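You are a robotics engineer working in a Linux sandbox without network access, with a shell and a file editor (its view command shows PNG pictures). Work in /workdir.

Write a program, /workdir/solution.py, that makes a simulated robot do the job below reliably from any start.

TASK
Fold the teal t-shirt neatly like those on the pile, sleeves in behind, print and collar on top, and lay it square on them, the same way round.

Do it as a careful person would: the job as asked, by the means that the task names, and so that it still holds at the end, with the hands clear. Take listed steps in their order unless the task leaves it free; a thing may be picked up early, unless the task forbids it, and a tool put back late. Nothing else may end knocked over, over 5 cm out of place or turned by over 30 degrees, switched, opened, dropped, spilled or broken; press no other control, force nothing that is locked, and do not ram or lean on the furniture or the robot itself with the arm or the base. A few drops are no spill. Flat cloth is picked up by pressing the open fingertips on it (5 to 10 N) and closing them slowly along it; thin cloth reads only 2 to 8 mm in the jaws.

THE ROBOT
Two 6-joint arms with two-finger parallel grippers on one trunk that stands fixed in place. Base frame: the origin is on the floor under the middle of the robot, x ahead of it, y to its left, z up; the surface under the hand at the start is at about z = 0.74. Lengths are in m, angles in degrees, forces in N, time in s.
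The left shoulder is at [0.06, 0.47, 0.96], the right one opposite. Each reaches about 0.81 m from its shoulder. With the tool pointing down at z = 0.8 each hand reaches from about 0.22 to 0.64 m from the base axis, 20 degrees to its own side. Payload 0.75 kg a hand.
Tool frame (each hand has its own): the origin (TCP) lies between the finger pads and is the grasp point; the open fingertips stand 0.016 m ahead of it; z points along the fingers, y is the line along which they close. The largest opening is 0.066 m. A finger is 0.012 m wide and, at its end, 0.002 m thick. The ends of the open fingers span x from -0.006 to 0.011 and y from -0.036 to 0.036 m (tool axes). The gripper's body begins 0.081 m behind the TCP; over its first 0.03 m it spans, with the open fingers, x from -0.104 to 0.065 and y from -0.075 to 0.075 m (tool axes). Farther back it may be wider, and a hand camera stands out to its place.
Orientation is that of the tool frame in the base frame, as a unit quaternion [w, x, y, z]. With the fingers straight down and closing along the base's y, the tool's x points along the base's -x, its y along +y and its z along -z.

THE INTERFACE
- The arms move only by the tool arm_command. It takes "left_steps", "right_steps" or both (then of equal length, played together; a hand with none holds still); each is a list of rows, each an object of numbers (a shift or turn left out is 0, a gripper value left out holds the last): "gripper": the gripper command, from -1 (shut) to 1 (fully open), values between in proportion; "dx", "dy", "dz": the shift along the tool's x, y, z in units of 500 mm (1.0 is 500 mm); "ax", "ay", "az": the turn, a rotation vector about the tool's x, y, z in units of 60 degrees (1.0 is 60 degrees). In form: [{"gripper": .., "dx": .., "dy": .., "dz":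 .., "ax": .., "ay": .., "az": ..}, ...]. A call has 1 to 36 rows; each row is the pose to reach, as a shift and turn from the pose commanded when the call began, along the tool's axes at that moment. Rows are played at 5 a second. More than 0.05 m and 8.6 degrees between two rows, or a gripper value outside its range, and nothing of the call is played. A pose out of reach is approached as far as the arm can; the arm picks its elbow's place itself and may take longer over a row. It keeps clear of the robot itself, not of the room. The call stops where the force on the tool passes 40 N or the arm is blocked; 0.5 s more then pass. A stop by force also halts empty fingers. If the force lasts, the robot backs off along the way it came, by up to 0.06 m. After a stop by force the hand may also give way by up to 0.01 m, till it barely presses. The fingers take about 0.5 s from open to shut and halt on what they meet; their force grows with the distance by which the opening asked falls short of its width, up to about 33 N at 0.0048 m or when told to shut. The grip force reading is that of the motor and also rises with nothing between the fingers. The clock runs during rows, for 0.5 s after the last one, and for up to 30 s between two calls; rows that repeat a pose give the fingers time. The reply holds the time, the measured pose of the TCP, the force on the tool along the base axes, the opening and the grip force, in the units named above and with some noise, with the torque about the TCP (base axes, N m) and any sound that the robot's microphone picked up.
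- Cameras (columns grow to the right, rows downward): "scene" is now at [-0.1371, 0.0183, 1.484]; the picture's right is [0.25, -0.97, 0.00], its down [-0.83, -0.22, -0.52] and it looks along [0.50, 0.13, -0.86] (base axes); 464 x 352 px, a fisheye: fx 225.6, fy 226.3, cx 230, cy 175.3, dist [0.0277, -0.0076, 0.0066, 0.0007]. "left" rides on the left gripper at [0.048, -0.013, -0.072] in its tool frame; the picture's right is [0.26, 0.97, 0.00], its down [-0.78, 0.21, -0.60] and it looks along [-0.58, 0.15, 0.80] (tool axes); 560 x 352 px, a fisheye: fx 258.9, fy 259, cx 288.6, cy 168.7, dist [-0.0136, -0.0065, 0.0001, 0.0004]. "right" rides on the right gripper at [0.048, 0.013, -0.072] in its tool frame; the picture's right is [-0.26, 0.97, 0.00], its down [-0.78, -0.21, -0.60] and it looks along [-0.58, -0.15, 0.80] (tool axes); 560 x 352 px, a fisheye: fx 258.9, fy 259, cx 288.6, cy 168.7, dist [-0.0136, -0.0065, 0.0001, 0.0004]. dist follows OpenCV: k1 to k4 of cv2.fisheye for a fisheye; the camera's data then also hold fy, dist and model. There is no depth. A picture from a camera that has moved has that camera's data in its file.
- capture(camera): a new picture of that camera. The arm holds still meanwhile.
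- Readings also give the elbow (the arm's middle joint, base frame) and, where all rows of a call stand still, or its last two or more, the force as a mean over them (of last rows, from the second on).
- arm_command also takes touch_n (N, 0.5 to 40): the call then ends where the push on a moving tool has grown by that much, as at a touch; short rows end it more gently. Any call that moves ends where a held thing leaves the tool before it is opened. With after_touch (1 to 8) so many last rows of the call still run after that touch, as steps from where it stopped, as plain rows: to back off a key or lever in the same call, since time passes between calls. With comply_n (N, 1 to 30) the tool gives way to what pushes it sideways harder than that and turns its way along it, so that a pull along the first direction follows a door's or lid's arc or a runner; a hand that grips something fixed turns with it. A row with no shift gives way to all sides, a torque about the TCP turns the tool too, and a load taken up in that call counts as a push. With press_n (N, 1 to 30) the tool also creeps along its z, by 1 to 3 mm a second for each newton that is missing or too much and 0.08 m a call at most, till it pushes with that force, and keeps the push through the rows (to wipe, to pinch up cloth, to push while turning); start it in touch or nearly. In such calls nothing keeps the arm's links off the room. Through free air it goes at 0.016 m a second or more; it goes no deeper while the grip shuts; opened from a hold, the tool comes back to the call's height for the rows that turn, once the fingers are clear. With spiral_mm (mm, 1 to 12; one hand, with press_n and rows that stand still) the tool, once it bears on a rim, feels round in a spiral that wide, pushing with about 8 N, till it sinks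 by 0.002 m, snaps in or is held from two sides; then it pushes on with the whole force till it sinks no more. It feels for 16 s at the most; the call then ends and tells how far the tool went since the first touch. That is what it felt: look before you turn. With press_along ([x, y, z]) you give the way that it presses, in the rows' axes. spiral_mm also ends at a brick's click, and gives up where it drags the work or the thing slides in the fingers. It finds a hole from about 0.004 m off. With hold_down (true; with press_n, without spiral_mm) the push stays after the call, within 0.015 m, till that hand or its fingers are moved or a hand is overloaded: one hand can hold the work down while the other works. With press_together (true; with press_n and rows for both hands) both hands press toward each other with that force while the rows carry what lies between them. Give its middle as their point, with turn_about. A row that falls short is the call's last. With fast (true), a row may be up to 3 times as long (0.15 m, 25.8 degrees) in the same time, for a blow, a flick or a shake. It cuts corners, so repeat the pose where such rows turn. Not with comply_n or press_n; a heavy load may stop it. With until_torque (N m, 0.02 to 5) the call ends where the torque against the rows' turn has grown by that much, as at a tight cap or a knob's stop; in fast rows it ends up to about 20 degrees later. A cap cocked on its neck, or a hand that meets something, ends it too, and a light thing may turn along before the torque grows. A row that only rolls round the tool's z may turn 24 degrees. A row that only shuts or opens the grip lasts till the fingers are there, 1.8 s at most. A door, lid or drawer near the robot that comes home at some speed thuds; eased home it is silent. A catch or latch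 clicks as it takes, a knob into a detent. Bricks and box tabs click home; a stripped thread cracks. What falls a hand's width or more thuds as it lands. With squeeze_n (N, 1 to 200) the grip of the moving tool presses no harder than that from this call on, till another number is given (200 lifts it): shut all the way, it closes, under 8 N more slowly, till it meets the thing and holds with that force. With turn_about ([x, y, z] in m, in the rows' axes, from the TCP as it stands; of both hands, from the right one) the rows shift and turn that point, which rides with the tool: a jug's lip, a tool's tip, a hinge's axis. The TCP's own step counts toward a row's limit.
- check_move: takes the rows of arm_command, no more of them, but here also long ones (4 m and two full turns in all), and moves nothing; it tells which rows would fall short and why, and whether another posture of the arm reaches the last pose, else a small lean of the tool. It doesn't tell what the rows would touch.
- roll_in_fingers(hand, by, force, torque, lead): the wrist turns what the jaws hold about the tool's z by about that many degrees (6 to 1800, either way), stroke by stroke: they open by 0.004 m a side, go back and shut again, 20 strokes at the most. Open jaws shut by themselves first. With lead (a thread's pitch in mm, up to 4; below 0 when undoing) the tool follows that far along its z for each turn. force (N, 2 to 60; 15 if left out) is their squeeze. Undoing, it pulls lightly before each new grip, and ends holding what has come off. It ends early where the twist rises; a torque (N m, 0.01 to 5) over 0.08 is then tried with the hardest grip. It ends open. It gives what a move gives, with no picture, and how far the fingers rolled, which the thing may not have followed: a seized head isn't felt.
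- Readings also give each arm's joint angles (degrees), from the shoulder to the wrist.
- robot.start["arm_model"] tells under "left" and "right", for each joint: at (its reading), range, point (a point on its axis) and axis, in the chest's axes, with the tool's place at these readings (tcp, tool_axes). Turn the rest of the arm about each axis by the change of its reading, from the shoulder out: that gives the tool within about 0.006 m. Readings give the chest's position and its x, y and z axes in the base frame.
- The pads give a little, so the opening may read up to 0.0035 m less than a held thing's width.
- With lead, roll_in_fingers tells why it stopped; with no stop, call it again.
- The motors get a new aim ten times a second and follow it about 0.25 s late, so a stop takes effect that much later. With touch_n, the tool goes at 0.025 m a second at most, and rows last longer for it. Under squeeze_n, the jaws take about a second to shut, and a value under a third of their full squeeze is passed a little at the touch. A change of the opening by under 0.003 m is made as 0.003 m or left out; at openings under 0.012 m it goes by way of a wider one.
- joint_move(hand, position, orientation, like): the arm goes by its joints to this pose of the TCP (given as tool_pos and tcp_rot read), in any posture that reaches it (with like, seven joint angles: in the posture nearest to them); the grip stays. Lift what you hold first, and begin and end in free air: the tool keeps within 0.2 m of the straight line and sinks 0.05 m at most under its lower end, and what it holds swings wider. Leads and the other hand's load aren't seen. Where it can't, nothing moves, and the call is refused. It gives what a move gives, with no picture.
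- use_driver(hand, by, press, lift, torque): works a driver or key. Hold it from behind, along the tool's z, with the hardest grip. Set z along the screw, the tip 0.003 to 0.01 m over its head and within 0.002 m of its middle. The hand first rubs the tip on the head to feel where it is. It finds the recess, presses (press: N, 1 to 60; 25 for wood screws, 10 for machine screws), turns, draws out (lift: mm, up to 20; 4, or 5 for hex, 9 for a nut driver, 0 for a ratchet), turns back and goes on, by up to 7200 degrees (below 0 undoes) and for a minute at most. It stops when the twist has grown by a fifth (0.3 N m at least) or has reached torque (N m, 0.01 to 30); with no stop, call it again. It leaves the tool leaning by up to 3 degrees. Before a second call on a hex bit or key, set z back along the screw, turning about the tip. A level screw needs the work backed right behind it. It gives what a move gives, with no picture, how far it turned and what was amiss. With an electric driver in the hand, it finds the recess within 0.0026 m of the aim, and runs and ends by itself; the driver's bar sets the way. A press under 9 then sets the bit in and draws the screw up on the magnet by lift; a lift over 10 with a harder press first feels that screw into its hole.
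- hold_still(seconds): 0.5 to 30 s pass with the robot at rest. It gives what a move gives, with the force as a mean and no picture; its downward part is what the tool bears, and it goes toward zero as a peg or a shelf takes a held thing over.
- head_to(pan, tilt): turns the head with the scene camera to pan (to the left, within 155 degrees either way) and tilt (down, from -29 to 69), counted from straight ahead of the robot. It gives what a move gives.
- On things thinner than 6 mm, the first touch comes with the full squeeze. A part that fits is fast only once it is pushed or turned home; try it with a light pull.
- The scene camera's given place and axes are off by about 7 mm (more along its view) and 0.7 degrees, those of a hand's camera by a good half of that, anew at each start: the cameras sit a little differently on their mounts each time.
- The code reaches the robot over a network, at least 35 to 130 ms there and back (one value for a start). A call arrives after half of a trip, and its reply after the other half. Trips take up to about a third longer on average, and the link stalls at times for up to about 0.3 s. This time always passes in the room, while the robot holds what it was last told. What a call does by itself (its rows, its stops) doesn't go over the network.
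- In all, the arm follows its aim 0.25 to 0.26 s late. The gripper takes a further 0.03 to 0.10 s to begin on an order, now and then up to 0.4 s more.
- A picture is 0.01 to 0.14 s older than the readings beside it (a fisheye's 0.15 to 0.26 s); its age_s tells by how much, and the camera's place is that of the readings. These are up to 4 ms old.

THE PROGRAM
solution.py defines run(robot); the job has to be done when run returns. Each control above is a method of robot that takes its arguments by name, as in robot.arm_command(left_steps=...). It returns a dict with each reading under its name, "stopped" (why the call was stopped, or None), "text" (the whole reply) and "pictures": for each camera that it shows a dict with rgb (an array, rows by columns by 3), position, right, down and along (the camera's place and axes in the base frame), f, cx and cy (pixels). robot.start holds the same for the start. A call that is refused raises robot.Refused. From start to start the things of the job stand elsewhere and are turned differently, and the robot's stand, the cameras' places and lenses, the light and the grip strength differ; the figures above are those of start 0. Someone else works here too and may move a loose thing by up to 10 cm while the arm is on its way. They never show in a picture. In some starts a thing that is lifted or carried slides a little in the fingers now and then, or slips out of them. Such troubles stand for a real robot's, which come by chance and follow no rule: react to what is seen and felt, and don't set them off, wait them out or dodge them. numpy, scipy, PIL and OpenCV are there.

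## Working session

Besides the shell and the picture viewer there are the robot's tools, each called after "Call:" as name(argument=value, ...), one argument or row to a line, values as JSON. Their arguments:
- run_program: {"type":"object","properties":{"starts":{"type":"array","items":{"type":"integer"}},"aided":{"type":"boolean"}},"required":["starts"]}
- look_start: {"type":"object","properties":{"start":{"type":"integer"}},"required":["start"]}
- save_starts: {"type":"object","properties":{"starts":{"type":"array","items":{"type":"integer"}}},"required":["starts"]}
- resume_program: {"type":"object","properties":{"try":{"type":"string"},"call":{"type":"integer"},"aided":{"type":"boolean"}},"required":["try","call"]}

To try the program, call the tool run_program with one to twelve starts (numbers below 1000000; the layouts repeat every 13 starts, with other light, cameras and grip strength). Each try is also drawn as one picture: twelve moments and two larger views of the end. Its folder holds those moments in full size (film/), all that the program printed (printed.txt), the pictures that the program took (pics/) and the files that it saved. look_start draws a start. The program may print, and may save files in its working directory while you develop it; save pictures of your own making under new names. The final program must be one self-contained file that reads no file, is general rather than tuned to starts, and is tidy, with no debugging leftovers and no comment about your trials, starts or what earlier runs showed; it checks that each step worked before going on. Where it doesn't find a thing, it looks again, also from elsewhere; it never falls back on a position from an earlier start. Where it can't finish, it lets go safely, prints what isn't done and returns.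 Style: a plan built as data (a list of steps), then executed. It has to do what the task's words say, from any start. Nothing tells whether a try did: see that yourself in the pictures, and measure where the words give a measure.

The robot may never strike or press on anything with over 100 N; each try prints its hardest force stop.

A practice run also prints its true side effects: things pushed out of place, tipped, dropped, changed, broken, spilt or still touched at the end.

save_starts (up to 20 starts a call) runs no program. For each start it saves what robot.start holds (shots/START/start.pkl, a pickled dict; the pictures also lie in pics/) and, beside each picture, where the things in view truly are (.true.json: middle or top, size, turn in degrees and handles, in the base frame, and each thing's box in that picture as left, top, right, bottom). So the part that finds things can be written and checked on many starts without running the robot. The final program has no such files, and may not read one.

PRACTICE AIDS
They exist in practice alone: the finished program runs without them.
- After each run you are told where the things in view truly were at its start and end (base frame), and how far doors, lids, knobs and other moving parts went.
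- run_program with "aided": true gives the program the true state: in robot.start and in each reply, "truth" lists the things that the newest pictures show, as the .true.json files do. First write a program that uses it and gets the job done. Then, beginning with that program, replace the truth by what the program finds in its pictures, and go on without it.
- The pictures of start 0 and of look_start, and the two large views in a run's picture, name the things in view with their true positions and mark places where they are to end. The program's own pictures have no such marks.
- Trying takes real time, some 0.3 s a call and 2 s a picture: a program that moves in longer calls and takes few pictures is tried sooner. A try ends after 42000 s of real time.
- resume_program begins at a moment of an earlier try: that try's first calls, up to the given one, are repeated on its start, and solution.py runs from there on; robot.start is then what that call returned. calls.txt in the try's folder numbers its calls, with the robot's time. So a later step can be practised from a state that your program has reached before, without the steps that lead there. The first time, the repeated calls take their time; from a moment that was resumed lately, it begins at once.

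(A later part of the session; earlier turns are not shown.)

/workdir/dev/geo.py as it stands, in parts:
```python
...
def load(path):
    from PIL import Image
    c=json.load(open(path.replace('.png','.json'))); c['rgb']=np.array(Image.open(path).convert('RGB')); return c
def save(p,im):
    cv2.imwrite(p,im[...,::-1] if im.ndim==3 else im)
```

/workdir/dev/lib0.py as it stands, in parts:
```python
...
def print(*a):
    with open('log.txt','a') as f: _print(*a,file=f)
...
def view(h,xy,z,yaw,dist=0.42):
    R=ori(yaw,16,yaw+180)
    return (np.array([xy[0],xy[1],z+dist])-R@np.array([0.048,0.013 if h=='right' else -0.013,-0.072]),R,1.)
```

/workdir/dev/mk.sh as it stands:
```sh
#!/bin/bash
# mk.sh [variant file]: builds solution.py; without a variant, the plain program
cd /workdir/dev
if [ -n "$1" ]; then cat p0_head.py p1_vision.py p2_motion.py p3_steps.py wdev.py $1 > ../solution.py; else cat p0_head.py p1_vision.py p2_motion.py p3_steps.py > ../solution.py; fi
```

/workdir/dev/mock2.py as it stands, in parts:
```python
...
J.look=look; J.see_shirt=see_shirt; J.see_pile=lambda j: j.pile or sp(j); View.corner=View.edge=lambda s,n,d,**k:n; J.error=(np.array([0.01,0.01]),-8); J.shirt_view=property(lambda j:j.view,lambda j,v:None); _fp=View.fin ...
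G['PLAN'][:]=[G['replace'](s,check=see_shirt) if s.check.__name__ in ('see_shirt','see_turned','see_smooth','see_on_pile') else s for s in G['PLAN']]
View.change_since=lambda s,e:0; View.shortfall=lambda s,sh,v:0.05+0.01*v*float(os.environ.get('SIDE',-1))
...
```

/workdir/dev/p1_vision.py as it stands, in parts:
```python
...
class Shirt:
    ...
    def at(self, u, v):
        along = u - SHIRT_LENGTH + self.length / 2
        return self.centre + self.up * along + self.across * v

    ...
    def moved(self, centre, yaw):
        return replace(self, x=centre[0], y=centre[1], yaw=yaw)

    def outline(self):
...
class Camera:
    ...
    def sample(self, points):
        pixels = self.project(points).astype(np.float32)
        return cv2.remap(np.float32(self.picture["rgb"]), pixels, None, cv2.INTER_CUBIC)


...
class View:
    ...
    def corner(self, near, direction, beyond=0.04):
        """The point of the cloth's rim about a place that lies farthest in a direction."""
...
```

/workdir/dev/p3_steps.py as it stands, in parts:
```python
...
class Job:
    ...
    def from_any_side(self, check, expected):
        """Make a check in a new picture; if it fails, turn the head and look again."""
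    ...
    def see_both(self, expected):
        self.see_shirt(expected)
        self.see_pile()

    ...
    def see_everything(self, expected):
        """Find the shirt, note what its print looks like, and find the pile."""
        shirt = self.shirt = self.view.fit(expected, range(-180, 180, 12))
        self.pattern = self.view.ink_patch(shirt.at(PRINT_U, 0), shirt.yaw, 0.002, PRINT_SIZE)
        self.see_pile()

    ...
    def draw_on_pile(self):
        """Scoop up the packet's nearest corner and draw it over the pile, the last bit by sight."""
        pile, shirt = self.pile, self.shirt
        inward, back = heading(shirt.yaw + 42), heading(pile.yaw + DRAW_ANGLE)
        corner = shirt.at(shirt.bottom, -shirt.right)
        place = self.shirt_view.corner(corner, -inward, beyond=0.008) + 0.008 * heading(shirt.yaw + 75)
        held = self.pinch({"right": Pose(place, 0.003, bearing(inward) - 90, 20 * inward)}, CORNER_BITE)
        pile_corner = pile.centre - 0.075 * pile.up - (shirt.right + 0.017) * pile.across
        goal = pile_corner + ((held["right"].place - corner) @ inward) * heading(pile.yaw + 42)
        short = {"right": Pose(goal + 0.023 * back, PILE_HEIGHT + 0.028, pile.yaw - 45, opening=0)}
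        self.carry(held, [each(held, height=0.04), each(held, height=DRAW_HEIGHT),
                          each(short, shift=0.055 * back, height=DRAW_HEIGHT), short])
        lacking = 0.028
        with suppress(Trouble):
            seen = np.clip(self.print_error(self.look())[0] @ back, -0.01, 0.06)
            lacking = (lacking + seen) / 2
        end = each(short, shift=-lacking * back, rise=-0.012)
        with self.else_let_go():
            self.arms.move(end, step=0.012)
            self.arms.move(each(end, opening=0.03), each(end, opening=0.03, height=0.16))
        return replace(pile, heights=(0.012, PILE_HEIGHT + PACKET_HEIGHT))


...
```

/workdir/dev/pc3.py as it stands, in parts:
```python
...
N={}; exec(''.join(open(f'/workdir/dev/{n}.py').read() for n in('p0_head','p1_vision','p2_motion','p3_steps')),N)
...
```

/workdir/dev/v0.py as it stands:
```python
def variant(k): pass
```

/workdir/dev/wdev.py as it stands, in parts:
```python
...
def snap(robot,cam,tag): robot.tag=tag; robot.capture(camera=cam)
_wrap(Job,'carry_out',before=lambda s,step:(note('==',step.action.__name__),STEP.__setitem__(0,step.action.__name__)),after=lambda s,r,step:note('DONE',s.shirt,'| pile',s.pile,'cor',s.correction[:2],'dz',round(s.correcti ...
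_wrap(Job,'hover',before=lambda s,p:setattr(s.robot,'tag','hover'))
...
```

View /workdir/dev/t.png

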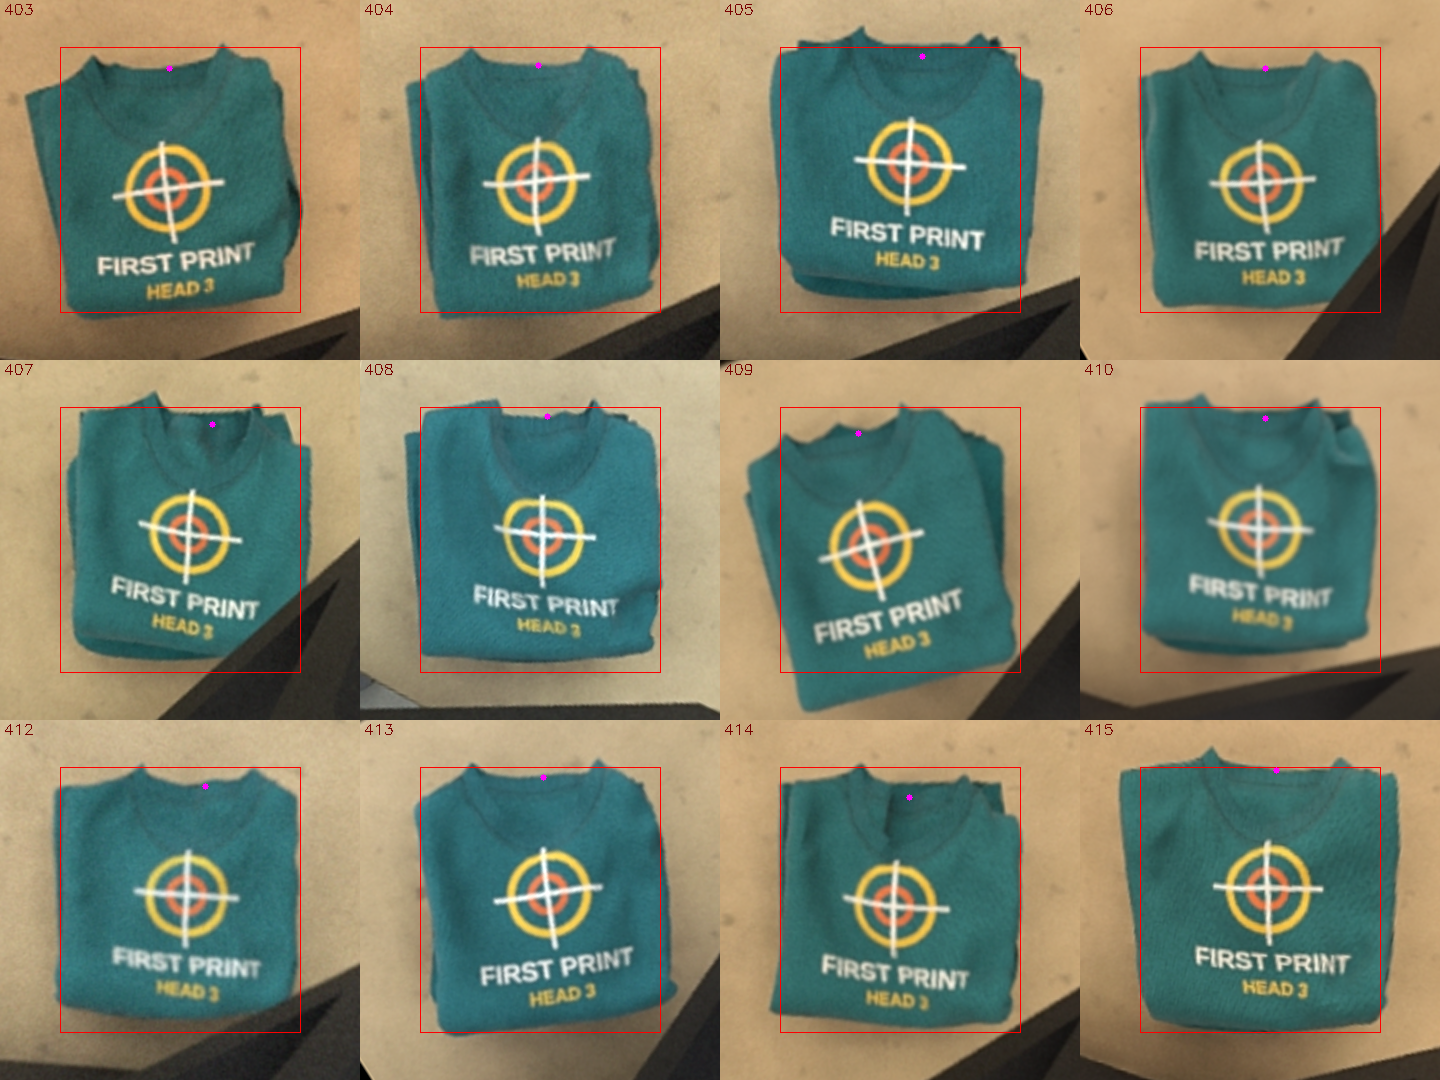

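```bash
cd /workdir/dev; sed -i 's/(shirt.right + 0.017) \* pile.across/(shirt.right + 0.018) * pile.across/' p3_steps.py
sed -i "s/,'cor',s.correction\[:2\],'dz',round(s.correction\[2\],4)/,'cor',s.correction/" wdev.py
sed -i "s/'see_turned',//" mock2.py
./mk.sh v0.py; python3 mock2.py 0 1 2 3 4 5 6 7 8 9 10 11 12 | sort -u | cut -c1-170 | grep -v ' 6[89]\., ' | head; ./mk.sh; awk 'length>110' ../solution.py; python3 -m pyflakes ../solution.py 2>&1 | head; diff <(cat old36/p?_*.py 2>/dev/null | grep -v '^$') <(grep -v '^$' ../solution.py) | head -150; ls old36
```

```text
0 time 126; 1 time 119; 2 time 117; 3 time 118; 4 time 116; 5 time 122; 6 time 117; 7 time 119; 8 time 117; 9 time 115; 10 time 117; 11 time 118; 12 time 117; 
python3.13: No module named pyflakes
74d73
<     scale: float = 1.0
93c92
<         return self.centre + self.scale * (self.up * along + self.across * v)
---
>         return self.centre + self.up * along + self.across * v
119a119,122
> # The robot's own dark plate: the x of its front edge, the y of its left edge, the z of its top.
> PLATE = (0.184, 0.612, 0.825)
> # How far the head's camera is usually off, along and about its own axes.
> MOUNT_PLAY = np.array([0.005, 0.005, 0.008, 0.45, 0.45, 0.45])
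121,122c124,125
<     """The fisheye of one picture, with a correction (shift, turn) of its given pose."""
<     def __init__(self, picture, correction):
---
>     """The fisheye of one picture, with a correction (shift, turn; its own axes) of its given pose."""
>     def __init__(self, picture, correction=(0,) * 6):
124d126
<         self.position = np.array(picture["position"]) + correction[:3]
126c128,129
<         self.axes = axes @ turn(correction[3:]).T
---
>         self.position = picture["position"] + correction[:3] @ axes
>         self.axes = turn(correction[3:]) @ axes
136a140,161
> def plate_correction(picture):
>     """The correction of the head's camera that puts the edges of the robot's plate where they are."""
>     x, y, z = PLATE
>     front = [((x, place, z), (1, 0, 0)) for place in np.linspace(-0.55, 0.55, 45)]
>     sides = [((place, side * y, z), (0, side, 0)) for side in (1, -1) for place in np.linspace(0, 0.165, 23)]
>     edges, outward = map(np.array, zip(*front, *sides))
>     probes = edges[:, None] + np.linspace(-0.04, 0.04, 81)[:, None] * outward[:, None]
>     given, rows = Camera(picture), np.arange(len(edges))
>     grey = given.sample(probes).mean(2)
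>     dark = np.median(grey[:len(front), :10])
>     beyond = grey[rows, np.minimum((grey > 1.5 * dark).argmax(1) + 6, 80)]
>     crossing = (grey > np.maximum((dark + beyond) / 2, 1.3 * dark)[:, None]).argmax(1)
>     rays = (probes[rows, crossing] - given.position) @ given.axes.T
>     def misses(shares):
>         camera = Camera(picture, shares * MOUNT_PLAY)
>         ways = rays @ camera.axes
>         seen = camera.position + ways * (z - camera.position[2]) / ways[:, 2:]
>         return np.append(((seen - edges) * outward).sum(1)[crossing > 3], 0.002 * shares)
>     shares = np.zeros(6)
>     for softness in (0.01, 0.002):
>         shares = least_squares(misses, shares, bounds=(-4, 4), loss="cauchy", f_scale=softness).x
>     return shares * MOUNT_PLAY
404,563d428
< STRIP_HALF_WIDTH = 0.088
< FOLD_BULGE = 0.012
< HALF_FOLD_U = 0.183
< HALF = dict(rise=0.14, flip=0.14, ahead=0.08, descent=0.07, v=0.063)
< DRAG = dict(height=0.10, opening=0.06, inside=0.015, overshoot=0.02, push_height=0.015, push=0.0)
< NOTHING = np.zeros(MAP_SIZE[::-1], bool)
< RESTING = {"left": Pose(np.array([0.34, 0.29]), 0.15, 0), "right": Pose(np.array([0.40, -0.22]), 0.17, 0)}
< class Job:
<     """What is known of the shirt and the pile, and the actions that change it."""
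<     def __init__(self, robot):
<         self.robot = robot
<         self.arms = Arms(robot)
<         self.correction = np.zeros(6)
<         self.view = self.shirt = self.pile = None
<         self.free = []
<     def look(self):
<         picture = self.robot.capture(camera="scene")["pictures"]["scene"]
<         self.view = View(Camera(picture, self.correction))
<         return self.view
<     def find_shirt(self, yaws=None):
<         view = self.look()
<         hidden = grown(view.mask(self.pile), 0.016) if self.pile else NOTHING
<         yaws = self.shirt.yaw + np.arange(-24, 25, 8) if yaws is None else yaws
<         self.shirt = view.refine(view.search(self.shirt, yaws, hidden), self.free, hidden)
<         note("shirt", self.shirt, view.misfit(self.shirt, hidden))
<     def find_pile(self):
<         hidden = grown(self.view.mask(self.shirt), 0.01)
<         self.pile = self.view.refine(self.view.search(PILE, range(-54, 55, 9), hidden), [], hidden)
<         note("pile", self.pile, self.view.misfit(self.pile, hidden))
<     def survey(self):
<         self.robot.head_to(pan=-10, tilt=52)
<         self.shirt = FLAT
<         self.find_shirt(range(-180, 180, 12))
<         self.calibrate()
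<         self.find_pile()
<     def press(self, poses, depth):
<         """Set the open fingertips on the cloth; returns the poses, corrected for the joints' lag."""
<         arms = self.arms
<         poses = {hand: within_reach(hand, pose, level=True, spare=0.015) for hand, pose in poses.items()}
<         arms.move(each(poses, height=0.07), {h: p.but(height=p.height + 0.015) for h, p in poses.items()})
<         poses = {hand: pose.but(shift=np.clip(pose.place - arms.measured(hand).place, -0.008, 0.008))
<                  for hand, pose in poses.items()}
<         arms.move(poses, {h: p.but(height=p.height - depth) for h, p in poses.items()}, step=0.02)
<         return {hand: arms.aim[hand] for hand in poses}
<     def pinch(self, poses):
<         for attempt in range(3):
<             pressed = self.press(poses, 0.009 + 0.002 * attempt)
<             self.arms.move(each(pressed, opening=0))
<             if all(map(self.arms.holds, poses)):
<                 return {hand: pressed[hand].but(place=pose.place, opening=0) for hand, pose in poses.items()}
<             self.arms.move(pressed, each(pressed, height=0.04))
<         raise Trouble("the fingers do not catch the cloth")
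<     def slide(self, centre, yaw, holds, bulge=(0, 0), opening=0.04, via=None):
<         """Press on the shirt at holds (u, v, the hand's yaw on it) and slide it over the table."""
<         start = self.shirt
<         thickness = 0.003 if start.length < 0.3 else 0.0
<         def on(shirt, spread):
<             poses = {}
<             for hand, (u, v, hand_yaw) in holds.items():
<                 place = shirt.centre + (shirt.at(u, v) - shirt.centre) * (1 + spread)
<                 pose = Pose(place, thickness, shirt.yaw + hand_yaw, opening=opening)
<                 poses[hand] = within_reach(hand, pose, level=True, spare=0.015)
<             return poses
<         self.press(on(start, 0), 0.007)
<         stages = []
<         count = max(abs(yaw - start.yaw) / 14, np.linalg.norm(centre - start.centre) / 0.07, 1)
<         for share in np.linspace(0, 1, int(np.ceil(count)) + 1)[1:]:
<             place = start.centre + (centre - start.centre) * share + np.sin(np.pi * share) * np.array(bulge)
<             shirt = start.moved(place, start.yaw + (yaw - start.yaw) * share)
<             stages.append(each(on(shirt, 0.03 + 0.03 * share), height=thickness - 0.005))
<         self.arms.move(*stages)
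<         self.arms.move(each(stages[-1], height=0.06), step=0.03)
<         self.shirt = shirt
<     def turn_shirt(self):
<         self.slide(np.array([0.46, 0.02]), 93, {"left": (0.26, 0.125, 0), "right": (0.10, -0.09, 0)}, (0.02, 0.04))
<         self.arms.move({"left": RESTING["left"].but(yaw=0), "right": RESTING["right"].but(yaw=90)})
<         self.find_shirt()
<     def fold_side(self, sign, collar_v, hem_v, drag, end_lean):
<         """Lift a fold line, so that the side hangs from it, and lay it down with the side beneath."""
<         shirt, arms = self.shirt, self.arms
<         out = shirt.across * sign
<         grips = {"left": Pose(shirt.at(0.335, collar_v), 0, shirt.yaw - 180),
<                  "right": Pose(shirt.at(0.035, hem_v), 0, shirt.yaw)}
<         arms.move({"left": arms.aim["left"].but(yaw=shirt.yaw - 180)})
<         held = self.pinch(grips)
<         held = {"left": held["left"].but(shift=shirt.up * 0.002), "right": held["right"].but(shift=-shirt.up * 0.002)}
<         def at(outward, height, lean, opening=0):
<             return each(held, shift=out * outward, height=height, tilt=-out * lean, opening=opening)
<         arms.move(at(-0.01, 0.03, 0), at(-0.14, 0.167, 25), step=0.03)
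<         arms.move(at((drag - 0.14) / 2, 0.096, 25), at(drag, 0.008, end_lean), step=0.025)
<         arms.move(at(drag, 0.008, end_lean, 0.018), at(drag + 0.01, 0.05, end_lean, 0.018),
<                   {hand: RESTING[hand].but(yaw=pose.yaw) for hand, pose in held.items()})
<     def fold_left(self):
<         v = STRIP_HALF_WIDTH - FOLD_BULGE
<         self.fold_side(1, v, v - 0.004, 0.06, 20)
<         self.shirt = replace(self.shirt, left=STRIP_HALF_WIDTH, heights=(0.005,))
<         self.free = [("left",), ("left_flare",)]
<         self.find_shirt()
<     def fold_right(self):
<         v = STRIP_HALF_WIDTH - FOLD_BULGE + 0.003
<         self.fold_side(-1, -v, -v + 0.004, 0.04, 0)
<         self.shirt = replace(self.shirt, left=STRIP_HALF_WIDTH, right=STRIP_HALF_WIDTH, left_flare=0, heights=(0.008,))
p0_head.py
p1_vision.py
p2_motion.py
p3_old_tuck.py
p3_steps.py
```

```bash
cd /workdir/dev; cat > qt.py <<'E'
import glob,pickle,numpy as np
from geo import load
G={}; exec(open('/workdir/solution.py').read(),G)
r='/workdir/runs/036_start404'; fs=sorted(glob.glob(r+'/pics/*_scene.png'))[1:]; rs=sorted(glob.glob(r+'/pics/*_right.png'))
class R:
    class Refused(Exception): pass
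    start=pickle.load(open('/workdir/shots/1/start.pkl','rb'))
    def capture(s,camera): 
        p=load(s.f if camera=='scene' else rs[-1]); p={k:(v.tolist() if isinstance(v,np.ndarray) and k!='rgb' else v) for k,v in p.items()}; return {'pictures':{camera:p}}
    def head_to(s,**k): pass
ro=R(); j=G['Job'](ro); j.park=lambda p:None; ro.f=fs[0]; j.from_any_side(G['Job'].see_everything,G['FLAT']); print(j.correction.round(4),j.shirt.centre,j.pile.centre)
ro.f=fs[-1]; j.from_any_side(G['Job'].see_on_pile,G['replace'](j.pile,heights=(0.012,0.081))); print('ok')
p=load(fs[0]); p['rgb']=p['rgb']*0; print(G['plate_correction'](p))
E
python3 qt.py; mkdir -p old37; cp p0_head.py p1_vision.py p2_motion.py p3_steps.py old37/; rm old36/p3_old_tuck.py
```

```text
[-0.0015 -0.0024 -0.0102  0.0214  0.5192  0.3137] [0.44455751 0.06011621] [ 0.34002211 -0.38796553]
ok
[0. 0. 0. 0. 0. 0.]
```

Call:
run_program(
  starts=[416,417,418,419,420,421,422,423,425,426,427,428],
)

```text
start 416: the program ran to its end; ended at 131 s after 76 calls; force stops 0; side effects: none; picture: runs/037_start416/film.png
truly, at the start (base frame, m): teal t-shirt middle [0.423, 0.035, 0.742], its own corners (two of the hem, then the upper outer ends) [[0.192, 0.142, 0.742], [0.252, -0.153, 0.742], [0.567, -0.171, 0.743], [0.476, 0.28, 0.743]], the middle of its top edge [0.599, 0.07, 0.742], 100% lying open; folded teal t-shirt middle [0.344, -0.401, 0.791], turned -78.0 degrees; folded teal t-shirt middle [0.343, -0.392, 0.77], turned -76.0 degrees; folded teal t-shirt middle [0.34, -0.399, 0.75], turned -79.0 degrees
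truly, at the end (base frame, m): teal t-shirt middle [0.338, -0.399, 0.814], its own corners (two of the hem, then the upper outer ends) [[0.417, -0.34, 0.808], [0.419, -0.396, 0.81], [0.329, -0.411, 0.806], [0.385, -0.419, 0.825]], the middle of its top edge [0.421, -0.362, 0.808], 26% lying open; folded teal t-shirt middle [0.344, -0.401, 0.791], turned -78.0 degrees; folded teal t-shirt middle [0.343, -0.392, 0.77], turned -76.0 degrees; folded teal t-shirt middle [0.34, -0.399, 0.75], turned -79.0 degrees
The shirt lies folded on the pile.

start 417: the program ran to its end; ended at 129 s after 73 calls; force stops 0; side effects: none; picture: runs/037_start417/film.png
truly, at the start (base frame, m): teal t-shirt middle [0.453, 0.061, 0.742], its own corners (two of the hem, then the upper outer ends) [[0.244, 0.206, 0.742], [0.252, -0.095, 0.742], [0.56, -0.166, 0.743], [0.547, 0.294, 0.743]], the middle of its top edge [0.633, 0.066, 0.742], 100% lying open; folded teal t-shirt middle [0.348, -0.386, 0.791], turned -84.0 degrees; folded teal t-shirt middle [0.348, -0.378, 0.77], turned -83.0 degrees; folded teal t-shirt middle [0.343, -0.385, 0.75], turned -86.0 degrees
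truly, at the end (base frame, m): teal t-shirt middle [0.34, -0.388, 0.812], its own corners (two of the hem, then the upper outer ends) [[0.427, -0.321, 0.807], [0.416, -0.43, 0.814], [0.349, -0.359, 0.806], [0.371, -0.41, 0.813]], the middle of its top edge [0.435, -0.373, 0.808], 29% lying open; folded teal t-shirt middle [0.348, -0.386, 0.791], turned -84.0 degrees; folded teal t-shirt middle [0.348, -0.378, 0.77], turned -83.0 degrees; folded teal t-shirt middle [0.343, -0.385, 0.75], turned -86.0 degrees
The shirt lies folded on the pile.

start 418: the program ran to its end; ended at 130 s after 71 calls; force stops 0; side effects: none; picture: runs/037_start418/film.png
truly, at the start (base frame, m): teal t-shirt middle [0.423, 0.016, 0.742], its own corners (two of the hem, then the upper outer ends) [[0.241, 0.195, 0.742], [0.198, -0.103, 0.742], [0.49, -0.226, 0.743], [0.556, 0.23, 0.743]], the middle of its top edge [0.601, -0.01, 0.742], 100% lying open; folded teal t-shirt middle [0.357, -0.362, 0.791], turned -79.0 degrees; folded teal t-shirt middle [0.357, -0.353, 0.77], turned -77.0 degrees; folded teal t-shirt middle [0.353, -0.361, 0.75], turned -80.0 degrees
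truly, at the end (base frame, m): teal t-shirt middle [0.361, -0.369, 0.813], its own corners (two of the hem, then the upper outer ends) [[0.442, -0.307, 0.808], [0.448, -0.377, 0.81], [0.361, -0.379, 0.807], [0.391, -0.367, 0.818]], the middle of its top edge [0.447, -0.36, 0.816], 29% lying open; folded teal t-shirt middle [0.357, -0.362, 0.791], turned -79.0 degrees; folded teal t-shirt middle [0.357, -0.353, 0.77], turned -77.0 degrees; folded teal t-shirt middle [0.353, -0.361, 0.75], turned -80.0 degrees
The shirt lies folded on the pile.

start 419: the program ran to its end; ended at 142 s after 76 calls; force stops 0; side effects: none; picture: runs/037_start419/film.png
truly, at the start (base frame, m): teal t-shirt middle [0.474, -0.041, 0.742], its own corners (two of the hem, then the upper outer ends) [[0.274, 0.117, 0.742], [0.263, -0.184, 0.742], [0.566, -0.275, 0.743], [0.583, 0.185, 0.743]], the middle of its top edge [0.654, -0.048, 0.742], 100% lying open; folded teal t-shirt middle [0.453, -0.484, 0.791], turned -112.0 degrees; folded teal t-shirt middle [0.453, -0.48, 0.77], turned -111.0 degrees; folded teal t-shirt middle [0.445, -0.484, 0.75], turned -114.0 degrees
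truly, at the end (base frame, m): teal t-shirt middle [0.442, -0.488, 0.813], its own corners (two of the hem, then the upper outer ends) [[0.53, -0.496, 0.809], [0.507, -0.532, 0.811], [0.475, -0.456, 0.809], [0.438, -0.55, 0.818]], the middle of its top edge [0.539, -0.509, 0.803], 27% lying open; folded teal t-shirt middle [0.453, -0.484, 0.791], turned -112.0 degrees; folded teal t-shirt middle [0.453, -0.48, 0.77], turned -111.0 degrees; folded teal t-shirt middle [0.445, -0.484, 0.75], turned -114.0 degrees
The shirt lies folded on the pile.

start 420: the program ran to its end; ended at 127 s after 69 calls; force stops 0; side effects: none; picture: runs/037_start420/film.png
truly, at the start (base frame, m): teal t-shirt middle [0.495, -0.087, 0.742], its own corners (two of the hem, then the upper outer ends) [[0.26, 0.011, 0.742], [0.332, -0.282, 0.742], [0.648, -0.286, 0.743], [0.538, 0.161, 0.743]], the middle of its top edge [0.67, -0.044, 0.742], 100% lying open; folded teal t-shirt middle [0.367, -0.467, 0.791], turned -102.0 degrees; folded teal t-shirt middle [0.368, -0.462, 0.77], turned -101.0 degrees; folded teal t-shirt middle [0.36, -0.467, 0.75], turned -104.0 degrees
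truly, at the end (base frame, m): teal t-shirt middle [0.362, -0.473, 0.813], its own corners (two of the hem, then the upper outer ends) [[0.453, -0.446, 0.81], [0.434, -0.507, 0.814], [0.329, -0.483, 0.806], [0.393, -0.504, 0.82]], the middle of its top edge [0.453, -0.497, 0.806], 28% lying open; folded teal t-shirt middle [0.367, -0.467, 0.791], turned -102.0 degrees; folded teal t-shirt middle [0.367, -0.462, 0.77], turned -101.0 degrees; folded teal t-shirt middle [0.36, -0.467, 0.75], turned -104.0 degrees
The shirt lies folded on the pile.

start 421: the program ran to its end; ended at 139 s after 73 calls; force stops 0; side effects: none; picture: runs/037_start421/film.png
truly, at the start (base frame, m): teal t-shirt middle [0.484, 0.015, 0.742], its own corners (two of the hem, then the upper outer ends) [[0.344, 0.227, 0.742], [0.24, -0.056, 0.743], [0.5, -0.236, 0.743], [0.658, 0.197, 0.743]], the middle of its top edge [0.654, -0.047, 0.742], 100% lying open; folded teal t-shirt middle [0.38, -0.409, 0.791], turned -60.0 degrees; folded teal t-shirt middle [0.376, -0.408, 0.77], turned -59.0 degrees; folded teal t-shirt middle [0.375, -0.414, 0.75], turned -61.0 degrees
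truly, at the end (base frame, m): teal t-shirt middle [0.383, -0.418, 0.813], its own corners (two of the hem, then the upper outer ends) [[0.44, -0.346, 0.817], [0.459, -0.425, 0.814], [0.374, -0.407, 0.806], [0.431, -0.436, 0.815]], the middle of its top edge [0.462, -0.362, 0.804], 28% lying open; folded teal t-shirt middle [0.38, -0.41, 0.791], turned -60.0 degrees; folded teal t-shirt middle [0.376, -0.408, 0.77], turned -59.0 degrees; folded teal t-shirt middle [0.375, -0.414, 0.75], turned -61.0 degrees
The shirt lies folded on the pile.

start 422: the program ran to its end; ended at 138 s after 80 calls; force stops 0; side effects: none; picture: runs/037_start422/film.png
truly, at the start (base frame, m): teal t-shirt middle [0.426, -0.061, 0.742], its own corners (two of the hem, then the upper outer ends) [[0.225, 0.095, 0.742], [0.216, -0.206, 0.742], [0.52, -0.294, 0.743], [0.534, 0.166, 0.743]], the middle of its top edge [0.606, -0.067, 0.742], 100% lying open; folded teal t-shirt middle [0.365, -0.437, 0.791], turned -110.0 degrees; folded teal t-shirt middle [0.365, -0.433, 0.77], turned -109.0 degrees; folded teal t-shirt middle [0.357, -0.437, 0.75], turned -111.0 degrees
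truly, at the end (base frame, m): teal t-shirt middle [0.349, -0.435, 0.814], its own corners (two of the hem, then the upper outer ends) [[0.442, -0.4, 0.805], [0.384, -0.492, 0.812], [0.323, -0.439, 0.806], [0.369, -0.487, 0.825]], the middle of its top edge [0.448, -0.464, 0.803], 28% lying open; folded teal t-shirt middle [0.365, -0.437, 0.791], turned -110.0 degrees; folded teal t-shirt middle [0.365, -0.433, 0.77], turned -109.0 degrees; folded teal t-shirt middle [0.357, -0.437, 0.75], turned -111.0 degrees
The shirt lies folded on the pile.

start 423: the program ran to its end; ended at 133 s after 75 calls; force stops 0; side effects: none; picture: runs/037_start423/film.png
truly, at the start (base frame, m): teal t-shirt middle [0.441, -0.047, 0.742], its own corners (two of the hem, then the upper outer ends) [[0.215, 0.069, 0.742], [0.262, -0.228, 0.742], [0.577, -0.259, 0.743], [0.504, 0.196, 0.743]], the middle of its top edge [0.619, -0.019, 0.742], 100% lying open; folded teal t-shirt middle [0.346, -0.446, 0.791], turned -72.0 degrees; folded teal t-shirt middle [0.344, -0.437, 0.77], turned -71.0 degrees; folded teal t-shirt middle [0.341, -0.445, 0.75], turned -73.0 degrees
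truly, at the end (base frame, m): teal t-shirt middle [0.343, -0.453, 0.813], its own corners (two of the hem, then the upper outer ends) [[0.41, -0.399, 0.808], [0.428, -0.451, 0.81], [0.328, -0.423, 0.809], [0.387, -0.487, 0.816]], the middle of its top edge [0.437, -0.425, 0.803], 27% lying open; folded teal t-shirt middle [0.346, -0.446, 0.791], turned -72.0 degrees; folded teal t-shirt middle [0.344, -0.437, 0.77], turned -71.0 degrees; folded teal t-shirt middle [0.341, -0.445, 0.75], turned -73.0 degrees
The shirt lies folded on the pile.

start 425: the program ran to its end; ended at 128 s after 70 calls; force stops 0; side effects: none; picture: runs/037_start425/film.png
truly, at the start (base frame, m): teal t-shirt middle [0.433, -0.076, 0.742], its own corners (two of the hem, then the upper outer ends) [[0.212, 0.051, 0.742], [0.246, -0.249, 0.742], [0.559, -0.293, 0.743], [0.507, 0.165, 0.743]], the middle of its top edge [0.612, -0.055, 0.742], 100% lying open; folded teal t-shirt middle [0.321, -0.411, 0.791], turned -86.0 degrees; folded teal t-shirt middle [0.321, -0.403, 0.77], turned -84.0 degrees; folded teal t-shirt middle [0.316, -0.411, 0.75], turned -87.0 degrees
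truly, at the end (base frame, m): teal t-shirt middle [0.318, -0.418, 0.813], its own corners (two of the hem, then the upper outer ends) [[0.398, -0.376, 0.815], [0.392, -0.443, 0.811], [0.325, -0.401, 0.806], [0.359, -0.436, 0.819]], the middle of its top edge [0.415, -0.404, 0.806], 28% lying open; folded teal t-shirt middle [0.32, -0.411, 0.791], turned -86.0 degrees; folded teal t-shirt middle [0.321, -0.403, 0.77], turned -84.0 degrees; folded teal t-shirt middle [0.316, -0.411, 0.75], turned -87.0 degrees
The shirt lies folded on the pile.

start 426: the program ran to its end; ended at 135 s after 76 calls; force stops 0; side effects: none; picture: runs/037_start426/film.png
truly, at the start (base frame, m): teal t-shirt middle [0.428, 0.04, 0.742], its own corners (two of the hem, then the upper outer ends) [[0.189, 0.127, 0.742], [0.275, -0.162, 0.742], [0.591, -0.152, 0.743], [0.46, 0.29, 0.743]], the middle of its top edge [0.601, 0.091, 0.742], 100% lying open; folded teal t-shirt middle [0.351, -0.337, 0.791], turned -114.0 degrees; folded teal t-shirt middle [0.35, -0.334, 0.77], turned -113.0 degrees; folded teal t-shirt middle [0.342, -0.337, 0.75], turned -116.0 degrees
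truly, at the end (base frame, m): teal t-shirt middle [0.342, -0.353, 0.815], its own corners (two of the hem, then the upper outer ends) [[0.434, -0.376, 0.809], [0.377, -0.399, 0.814], [0.323, -0.346, 0.813], [0.356, -0.399, 0.827]], the middle of its top edge [0.428, -0.398, 0.808], 26% lying open; folded teal t-shirt middle [0.351, -0.337, 0.791], turned -114.0 degrees; folded teal t-shirt middle [0.35, -0.334, 0.77], turned -113.0 degrees; folded teal t-shirt middle [0.342, -0.337, 0.75], turned -116.0 degrees
The shirt lies folded on the pile.

start 427: the program ran to its end; ended at 134 s after 73 calls; force stops 0; side effects: none; picture: runs/037_start427/film.png
truly, at the start (base frame, m): teal t-shirt middle [0.502, -0.089, 0.742], its own corners (two of the hem, then the upper outer ends) [[0.292, 0.056, 0.742], [0.301, -0.245, 0.742], [0.609, -0.316, 0.743], [0.596, 0.144, 0.743]], the middle of its top edge [0.682, -0.084, 0.742], 100% lying open; folded teal t-shirt middle [0.517, -0.494, 0.791], turned -90.0 degrees; folded teal t-shirt middle [0.518, -0.49, 0.77], turned -89.0 degrees; folded teal t-shirt middle [0.513, -0.496, 0.75], turned -92.0 degrees
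truly, at the end (base frame, m): teal t-shirt middle [0.513, -0.492, 0.813], its own corners (two of the hem, then the upper outer ends) [[0.602, -0.447, 0.808], [0.547, -0.563, 0.816], [0.512, -0.492, 0.808], [0.542, -0.511, 0.823]], the middle of its top edge [0.603, -0.495, 0.825], 27% lying open; folded teal t-shirt middle [0.516, -0.494, 0.791], turned -90.0 degrees; folded teal t-shirt middle [0.518, -0.49, 0.77], turned -89.0 degrees; folded teal t-shirt middle [0.513, -0.496, 0.75], turned -92.0 degrees
The shirt lies folded on the pile.

start 428: the program ran to its end; ended at 132 s after 71 calls; force stops 0; side effects: none; picture: runs/037_start428/film.png
truly, at the start (base frame, m): teal t-shirt middle [0.401, 0.07, 0.742], its own corners (two of the hem, then the upper outer ends) [[0.198, 0.224, 0.742], [0.194, -0.077, 0.742], [0.498, -0.162, 0.743], [0.505, 0.298, 0.743]], the middle of its top edge [0.581, 0.067, 0.742], 100% lying open; folded teal t-shirt middle [0.337, -0.327, 0.791], turned -72.0 degrees; folded teal t-shirt middle [0.335, -0.318, 0.77], turned -71.0 degrees; folded teal t-shirt middle [0.332, -0.326, 0.75], turned -73.0 degrees
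truly, at the end (base frame, m): teal t-shirt middle [0.337, -0.333, 0.813], its own corners (two of the hem, then the upper outer ends) [[0.408, -0.265, 0.809], [0.416, -0.348, 0.812], [0.345, -0.332, 0.806], [0.38, -0.33, 0.821]], the middle of its top edge [0.428, -0.31, 0.814], 29% lying open; folded teal t-shirt middle [0.337, -0.327, 0.791], turned -72.0 degrees; folded teal t-shirt middle [0.335, -0.318, 0.77], turned -71.0 degrees; folded teal t-shirt middle [0.332, -0.326, 0.75], turned -73.0 degrees
The shirt lies folded on the pile.
```

```bash
cd /workdir/dev; tail -2 ends.txt; grep -q '^416 ' ends.txt || cat >> ends.txt <<'E'
416 0.338 -0.399 0.421 -0.362
417 0.34 -0.388 0.435 -0.373
418 0.361 -0.369 0.447 -0.36
419 0.442 -0.488 0.539 -0.509
420 0.362 -0.473 0.453 -0.497
421 0.383 -0.418 0.462 -0.362
422 0.349 -0.435 0.448 -0.464
423 0.343 -0.453 0.437 -0.425
425 0.318 -0.418 0.415 -0.404
426 0.342 -0.353 0.428 -0.398
427 0.513 -0.492 0.603 -0.495
428 0.337 -0.333 0.428 -0.31
E
cmp ../solution.py <(cat old37/p0_head.py old37/p1_vision.py old37/p2_motion.py old37/p3_steps.py) && echo "solution = old37"; python3 ou.py 037 4
```

```text
414 0.508 -0.499 0.594 -0.501
415 0.339 -0.335 0.433 -0.309
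solution = old37
416 mid [-5  3] neck [83 22] edges out by: top,bottom,left,right [14  7 24 -9] box [189 207]
417 mid [-8 -1] neck [88  4] edges out by: top,bottom,left,right [-3 -6 11  0] box [183 193]
418 mid [ 3 -8] neck [ 89 -15] edges out by: top,bottom,left,right [  8 -11   8  11] box [196 199]
419 mid [-9 -8] neck [89  9] edges out by: top,bottom,left,right [-1 -6 -5  0] box [171 194]
420 mid [-4 -7] neck [ 90 -11] edges out by: top,bottom,left,right [ 4 -6  5  5] box [190 198]
421 mid [-2 -9] neck [95  0] edges out by: top,bottom,left,right [ 9 -7 -2  2] box [179 204]
422 mid [-17  -4] neck [86  3] edges out by: top,bottom,left,right [ 5 16 17  6] box [191 207]
423 mid [-5 -6] neck [93 -8] edges out by: top,bottom,left,right [ 4 -5  1 -1] box [175 202]
425 mid [-3 -7] neck [94  0] edges out by: top,bottom,left,right [ 6 -4 10  4] box [187 197]
426 mid [ -2 -18] neck [ 95 -24] edges out by: top,bottom,left,right [ 9 -9 -6 11] box [184 202]
427 mid [-4  2] neck [86 -1] edges out by: top,bottom,left,right [ 1 -9 10 -3] box [184 191]
428 mid [-2 -6] neck [ 92 -12] edges out by: top,bottom,left,right [ 5 -9  7  6] box [193 195]
```

View /workdir/dev/t.png

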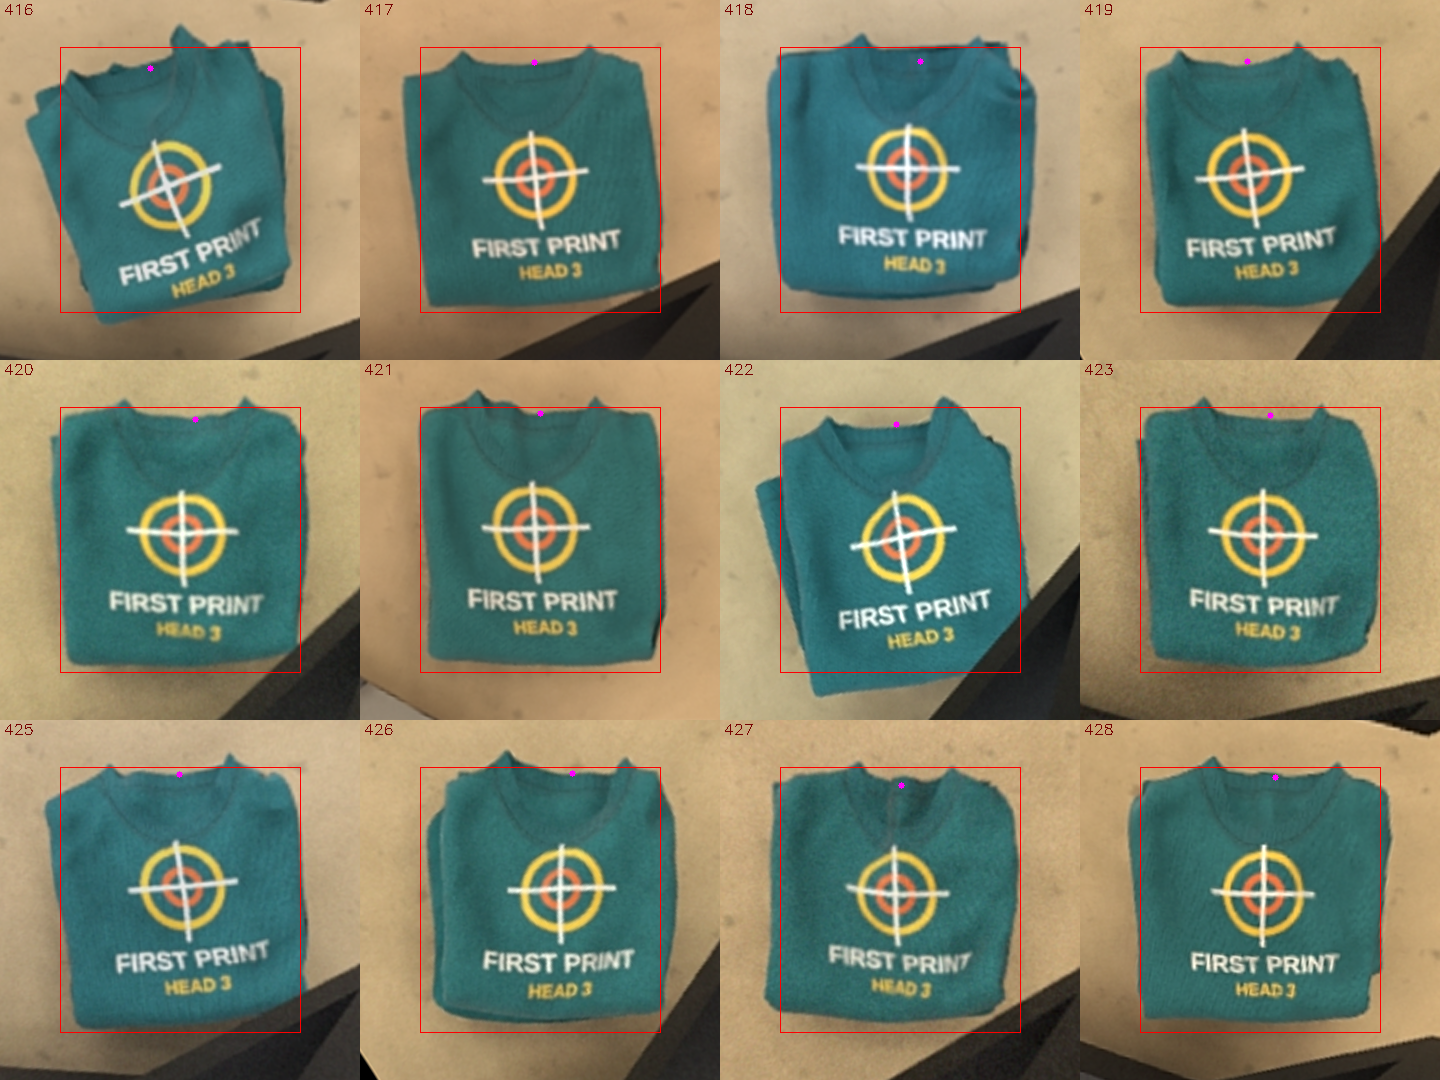

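```bash
cd /workdir/dev; cat du.py; for s in 416 422 420; do echo == $s; tail -n 19 ../runs/037_start$s/calls.txt | cut -c1-200; done
```

```text
import sys,glob,os,json,numpy as np,cv2
src=open('fu.py').read().split('cols=int')[0]; exec(src)
res=0.0021; rows=[]
def rect(c,ctr,a,z,us,vs):
    u=np.array([np.cos(a),np.sin(a),0]); v=np.array([-u[1],u[0],0]); gu=np.arange(*us,-res); gv=np.arange(*vs,-res)
    uv=project(c,np.array([*ctr,z])+gu[:,None,None]*u+gv[None,:,None]*v).astype(np.float32); return cv2.remap(c['rgb'],uv[...,0],uv[...,1],cv2.INTER_CUBIC)
for s in sys.argv[2].split(','):
    r=glob.glob(f'../runs/{sys.argv[1]}_start{s}')[0]; x,y,a=PILES[int(s)%13]; a=np.radians(a+90); fs=sorted(glob.glob(r+'/pics/*_scene.png')); o=[]
    for f,z,us,vs in ((fs[-4],0.76,(0.36,-0.14),(0.39,-0.14)),(fs[-2],0.82,(0.2,-0.14),(0.39,-0.14))):
        im=rect(load(f),(x,y),a,z,us,vs); im=np.clip(im*(225/np.percentile(im,97)),0,255).astype(np.uint8)
        px=lambda u,v:(int((vs[0]-v)/res),int((us[0]-u)/res)); cv2.rectangle(im,px(0.0995,0.09),px(-0.0995,-0.09),(255,0,0),1); o.append(im)
    cv2.putText(o[0],s,(3,14),0,0.5,(120,0,0)); rows.append(np.vstack(o))
n=6; rows+=[rows[0]*0]*(-len(rows)%n)
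save('t.png',np.vstack([np.hstack(rows[i:i+n]) for i in range(0,len(rows),n)]))
== 416
58 103.1 s capture
59 104.2 s arm_command
60 105.9 s arm_command
61 109.1 s arm_command
62 109.1 s capture
63 112.8 s arm_command
64 112.8 s capture
65 113.9 s arm_command
66 114.7 s arm_command
67 115.4 s arm_command
68 117.3 s arm_command
69 121.4 s arm_command
70 121.5 s capture
71 122.8 s arm_command
72 124.4 s arm_command
73 125.6 s arm_command
74 125.6 s capture
75 130.7 s arm_command
76 130.7 s capture
== 422
62 109.9 s capture
63 111.0 s arm_command
64 111.7 s arm_command
65 114.8 s arm_command
66 114.8 s capture
67 118.1 s arm_command
68 118.2 s capture
69 119.3 s arm_command
70 120.1 s arm_command
71 120.8 s arm_command
72 122.7 s arm_command
73 126.9 s arm_command
74 127.0 s capture
75 128.4 s arm_command
76 130.8 s arm_command
77 132.6 s arm_command
78 132.7 s capture
79 137.7 s arm_command
80 137.8 s capture
== 420
51 97.5 s capture
52 98.6 s arm_command
53 101.2 s arm_command
54 104.2 s arm_command
55 104.3 s capture
56 107.5 s arm_command
57 107.6 s capture
58 108.7 s arm_command
59 109.5 s arm_command
60 110.3 s arm_command
61 112.2 s arm_command
62 116.4 s arm_command
63 116.5 s capture
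64 117.8 s arm_command
65 119.8 s arm_command
66 121.9 s arm_command
67 122.0 s capture
68 127.2 s arm_command
69 127.3 s capture
```

```bash
cd /workdir/dev; cat > dv.py <<'E'
import sys,glob,numpy as np,cv2
from pc3 import *
from geo import save
J,V,C=N['Job'],N['View'],N['Camera']; hd=off.heading; res=0.001; h=0.14
def rect(cam,ctr,a,z):
    g=np.arange(h,-h,-res); P=np.append(ctr,z)+g[:,None,None]*np.append(hd(a),0)+g[None,:,None]*np.append(hd(a+90),0); im=cam.sample(P)
    return np.clip(im*(225/np.percentile(im,97)),0,255).astype(np.uint8),lambda p:(int((h-(p-ctr)@hd(a+90))/res),int((h-(p-ctr)@hd(a))/res))
def one(s):
    r=glob.glob(f'../runs/*_start{s}')[-1]; x,y,a=PILES[s%13]; a+=90; P=np.array([x,y]); fs=sorted(glob.glob(r+'/pics/*_scene.png'))[1:]
    c=N['plate_correction'](load(fs[0])); j=J.__new__(J); j.view=V(C(load(fs[0]),c)); j.see_everything(N['FLAT']); o=[]
    for f,e in ((fs[-6],N['PACKET'].moved((0.53,0),0)),(fs[-4],N['PACKET'].moved(P+0.32*hd(a+50),a+7))):
        j.view=V(C(load(f),c)); j.see_both(e); k=j.shirt; im,px=rect(j.view.camera,k.centre,k.yaw,0.758)
        cv2.polylines(im,[np.int32([px(p) for p in k.outline()])],True,(255,0,0)); o.append(im)
    inward=hd(k.yaw+42); c0=k.at(k.bottom,-k.right); pl=j.shirt_view.corner(c0,-inward,beyond=0.008)+0.008*hd(k.yaw+75); cv2.circle(im,px(pl),3,(255,0,255),-1)
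    cv2.putText(im,f'{s} yaw{k.yaw-a:.0f}',(3,14),0,0.5,(120,0,0))
    for f in fs[-2:]:
        im,px=rect(C(load(f),c),P+[0.02,0.02]*np.array(f==fs[-2]),a,0.82); cv2.polylines(im,[np.int32([px(P+u*hd(a)+v*hd(a+90)) for u,v in((.0995,.09),(.0995,-.09),(-.0995,-.09),(-.0995,.09))])],True,(255,0,0)); o.append(im)
    return np.vstack(o)
from multiprocessing import Pool
with Pool(4) as pool: save('t.png',np.hstack(pool.map(one,map(int,sys.argv[1:]))))
E
python3 dv.py 403 409 416 422 420 428
```

```text
(no output)
```

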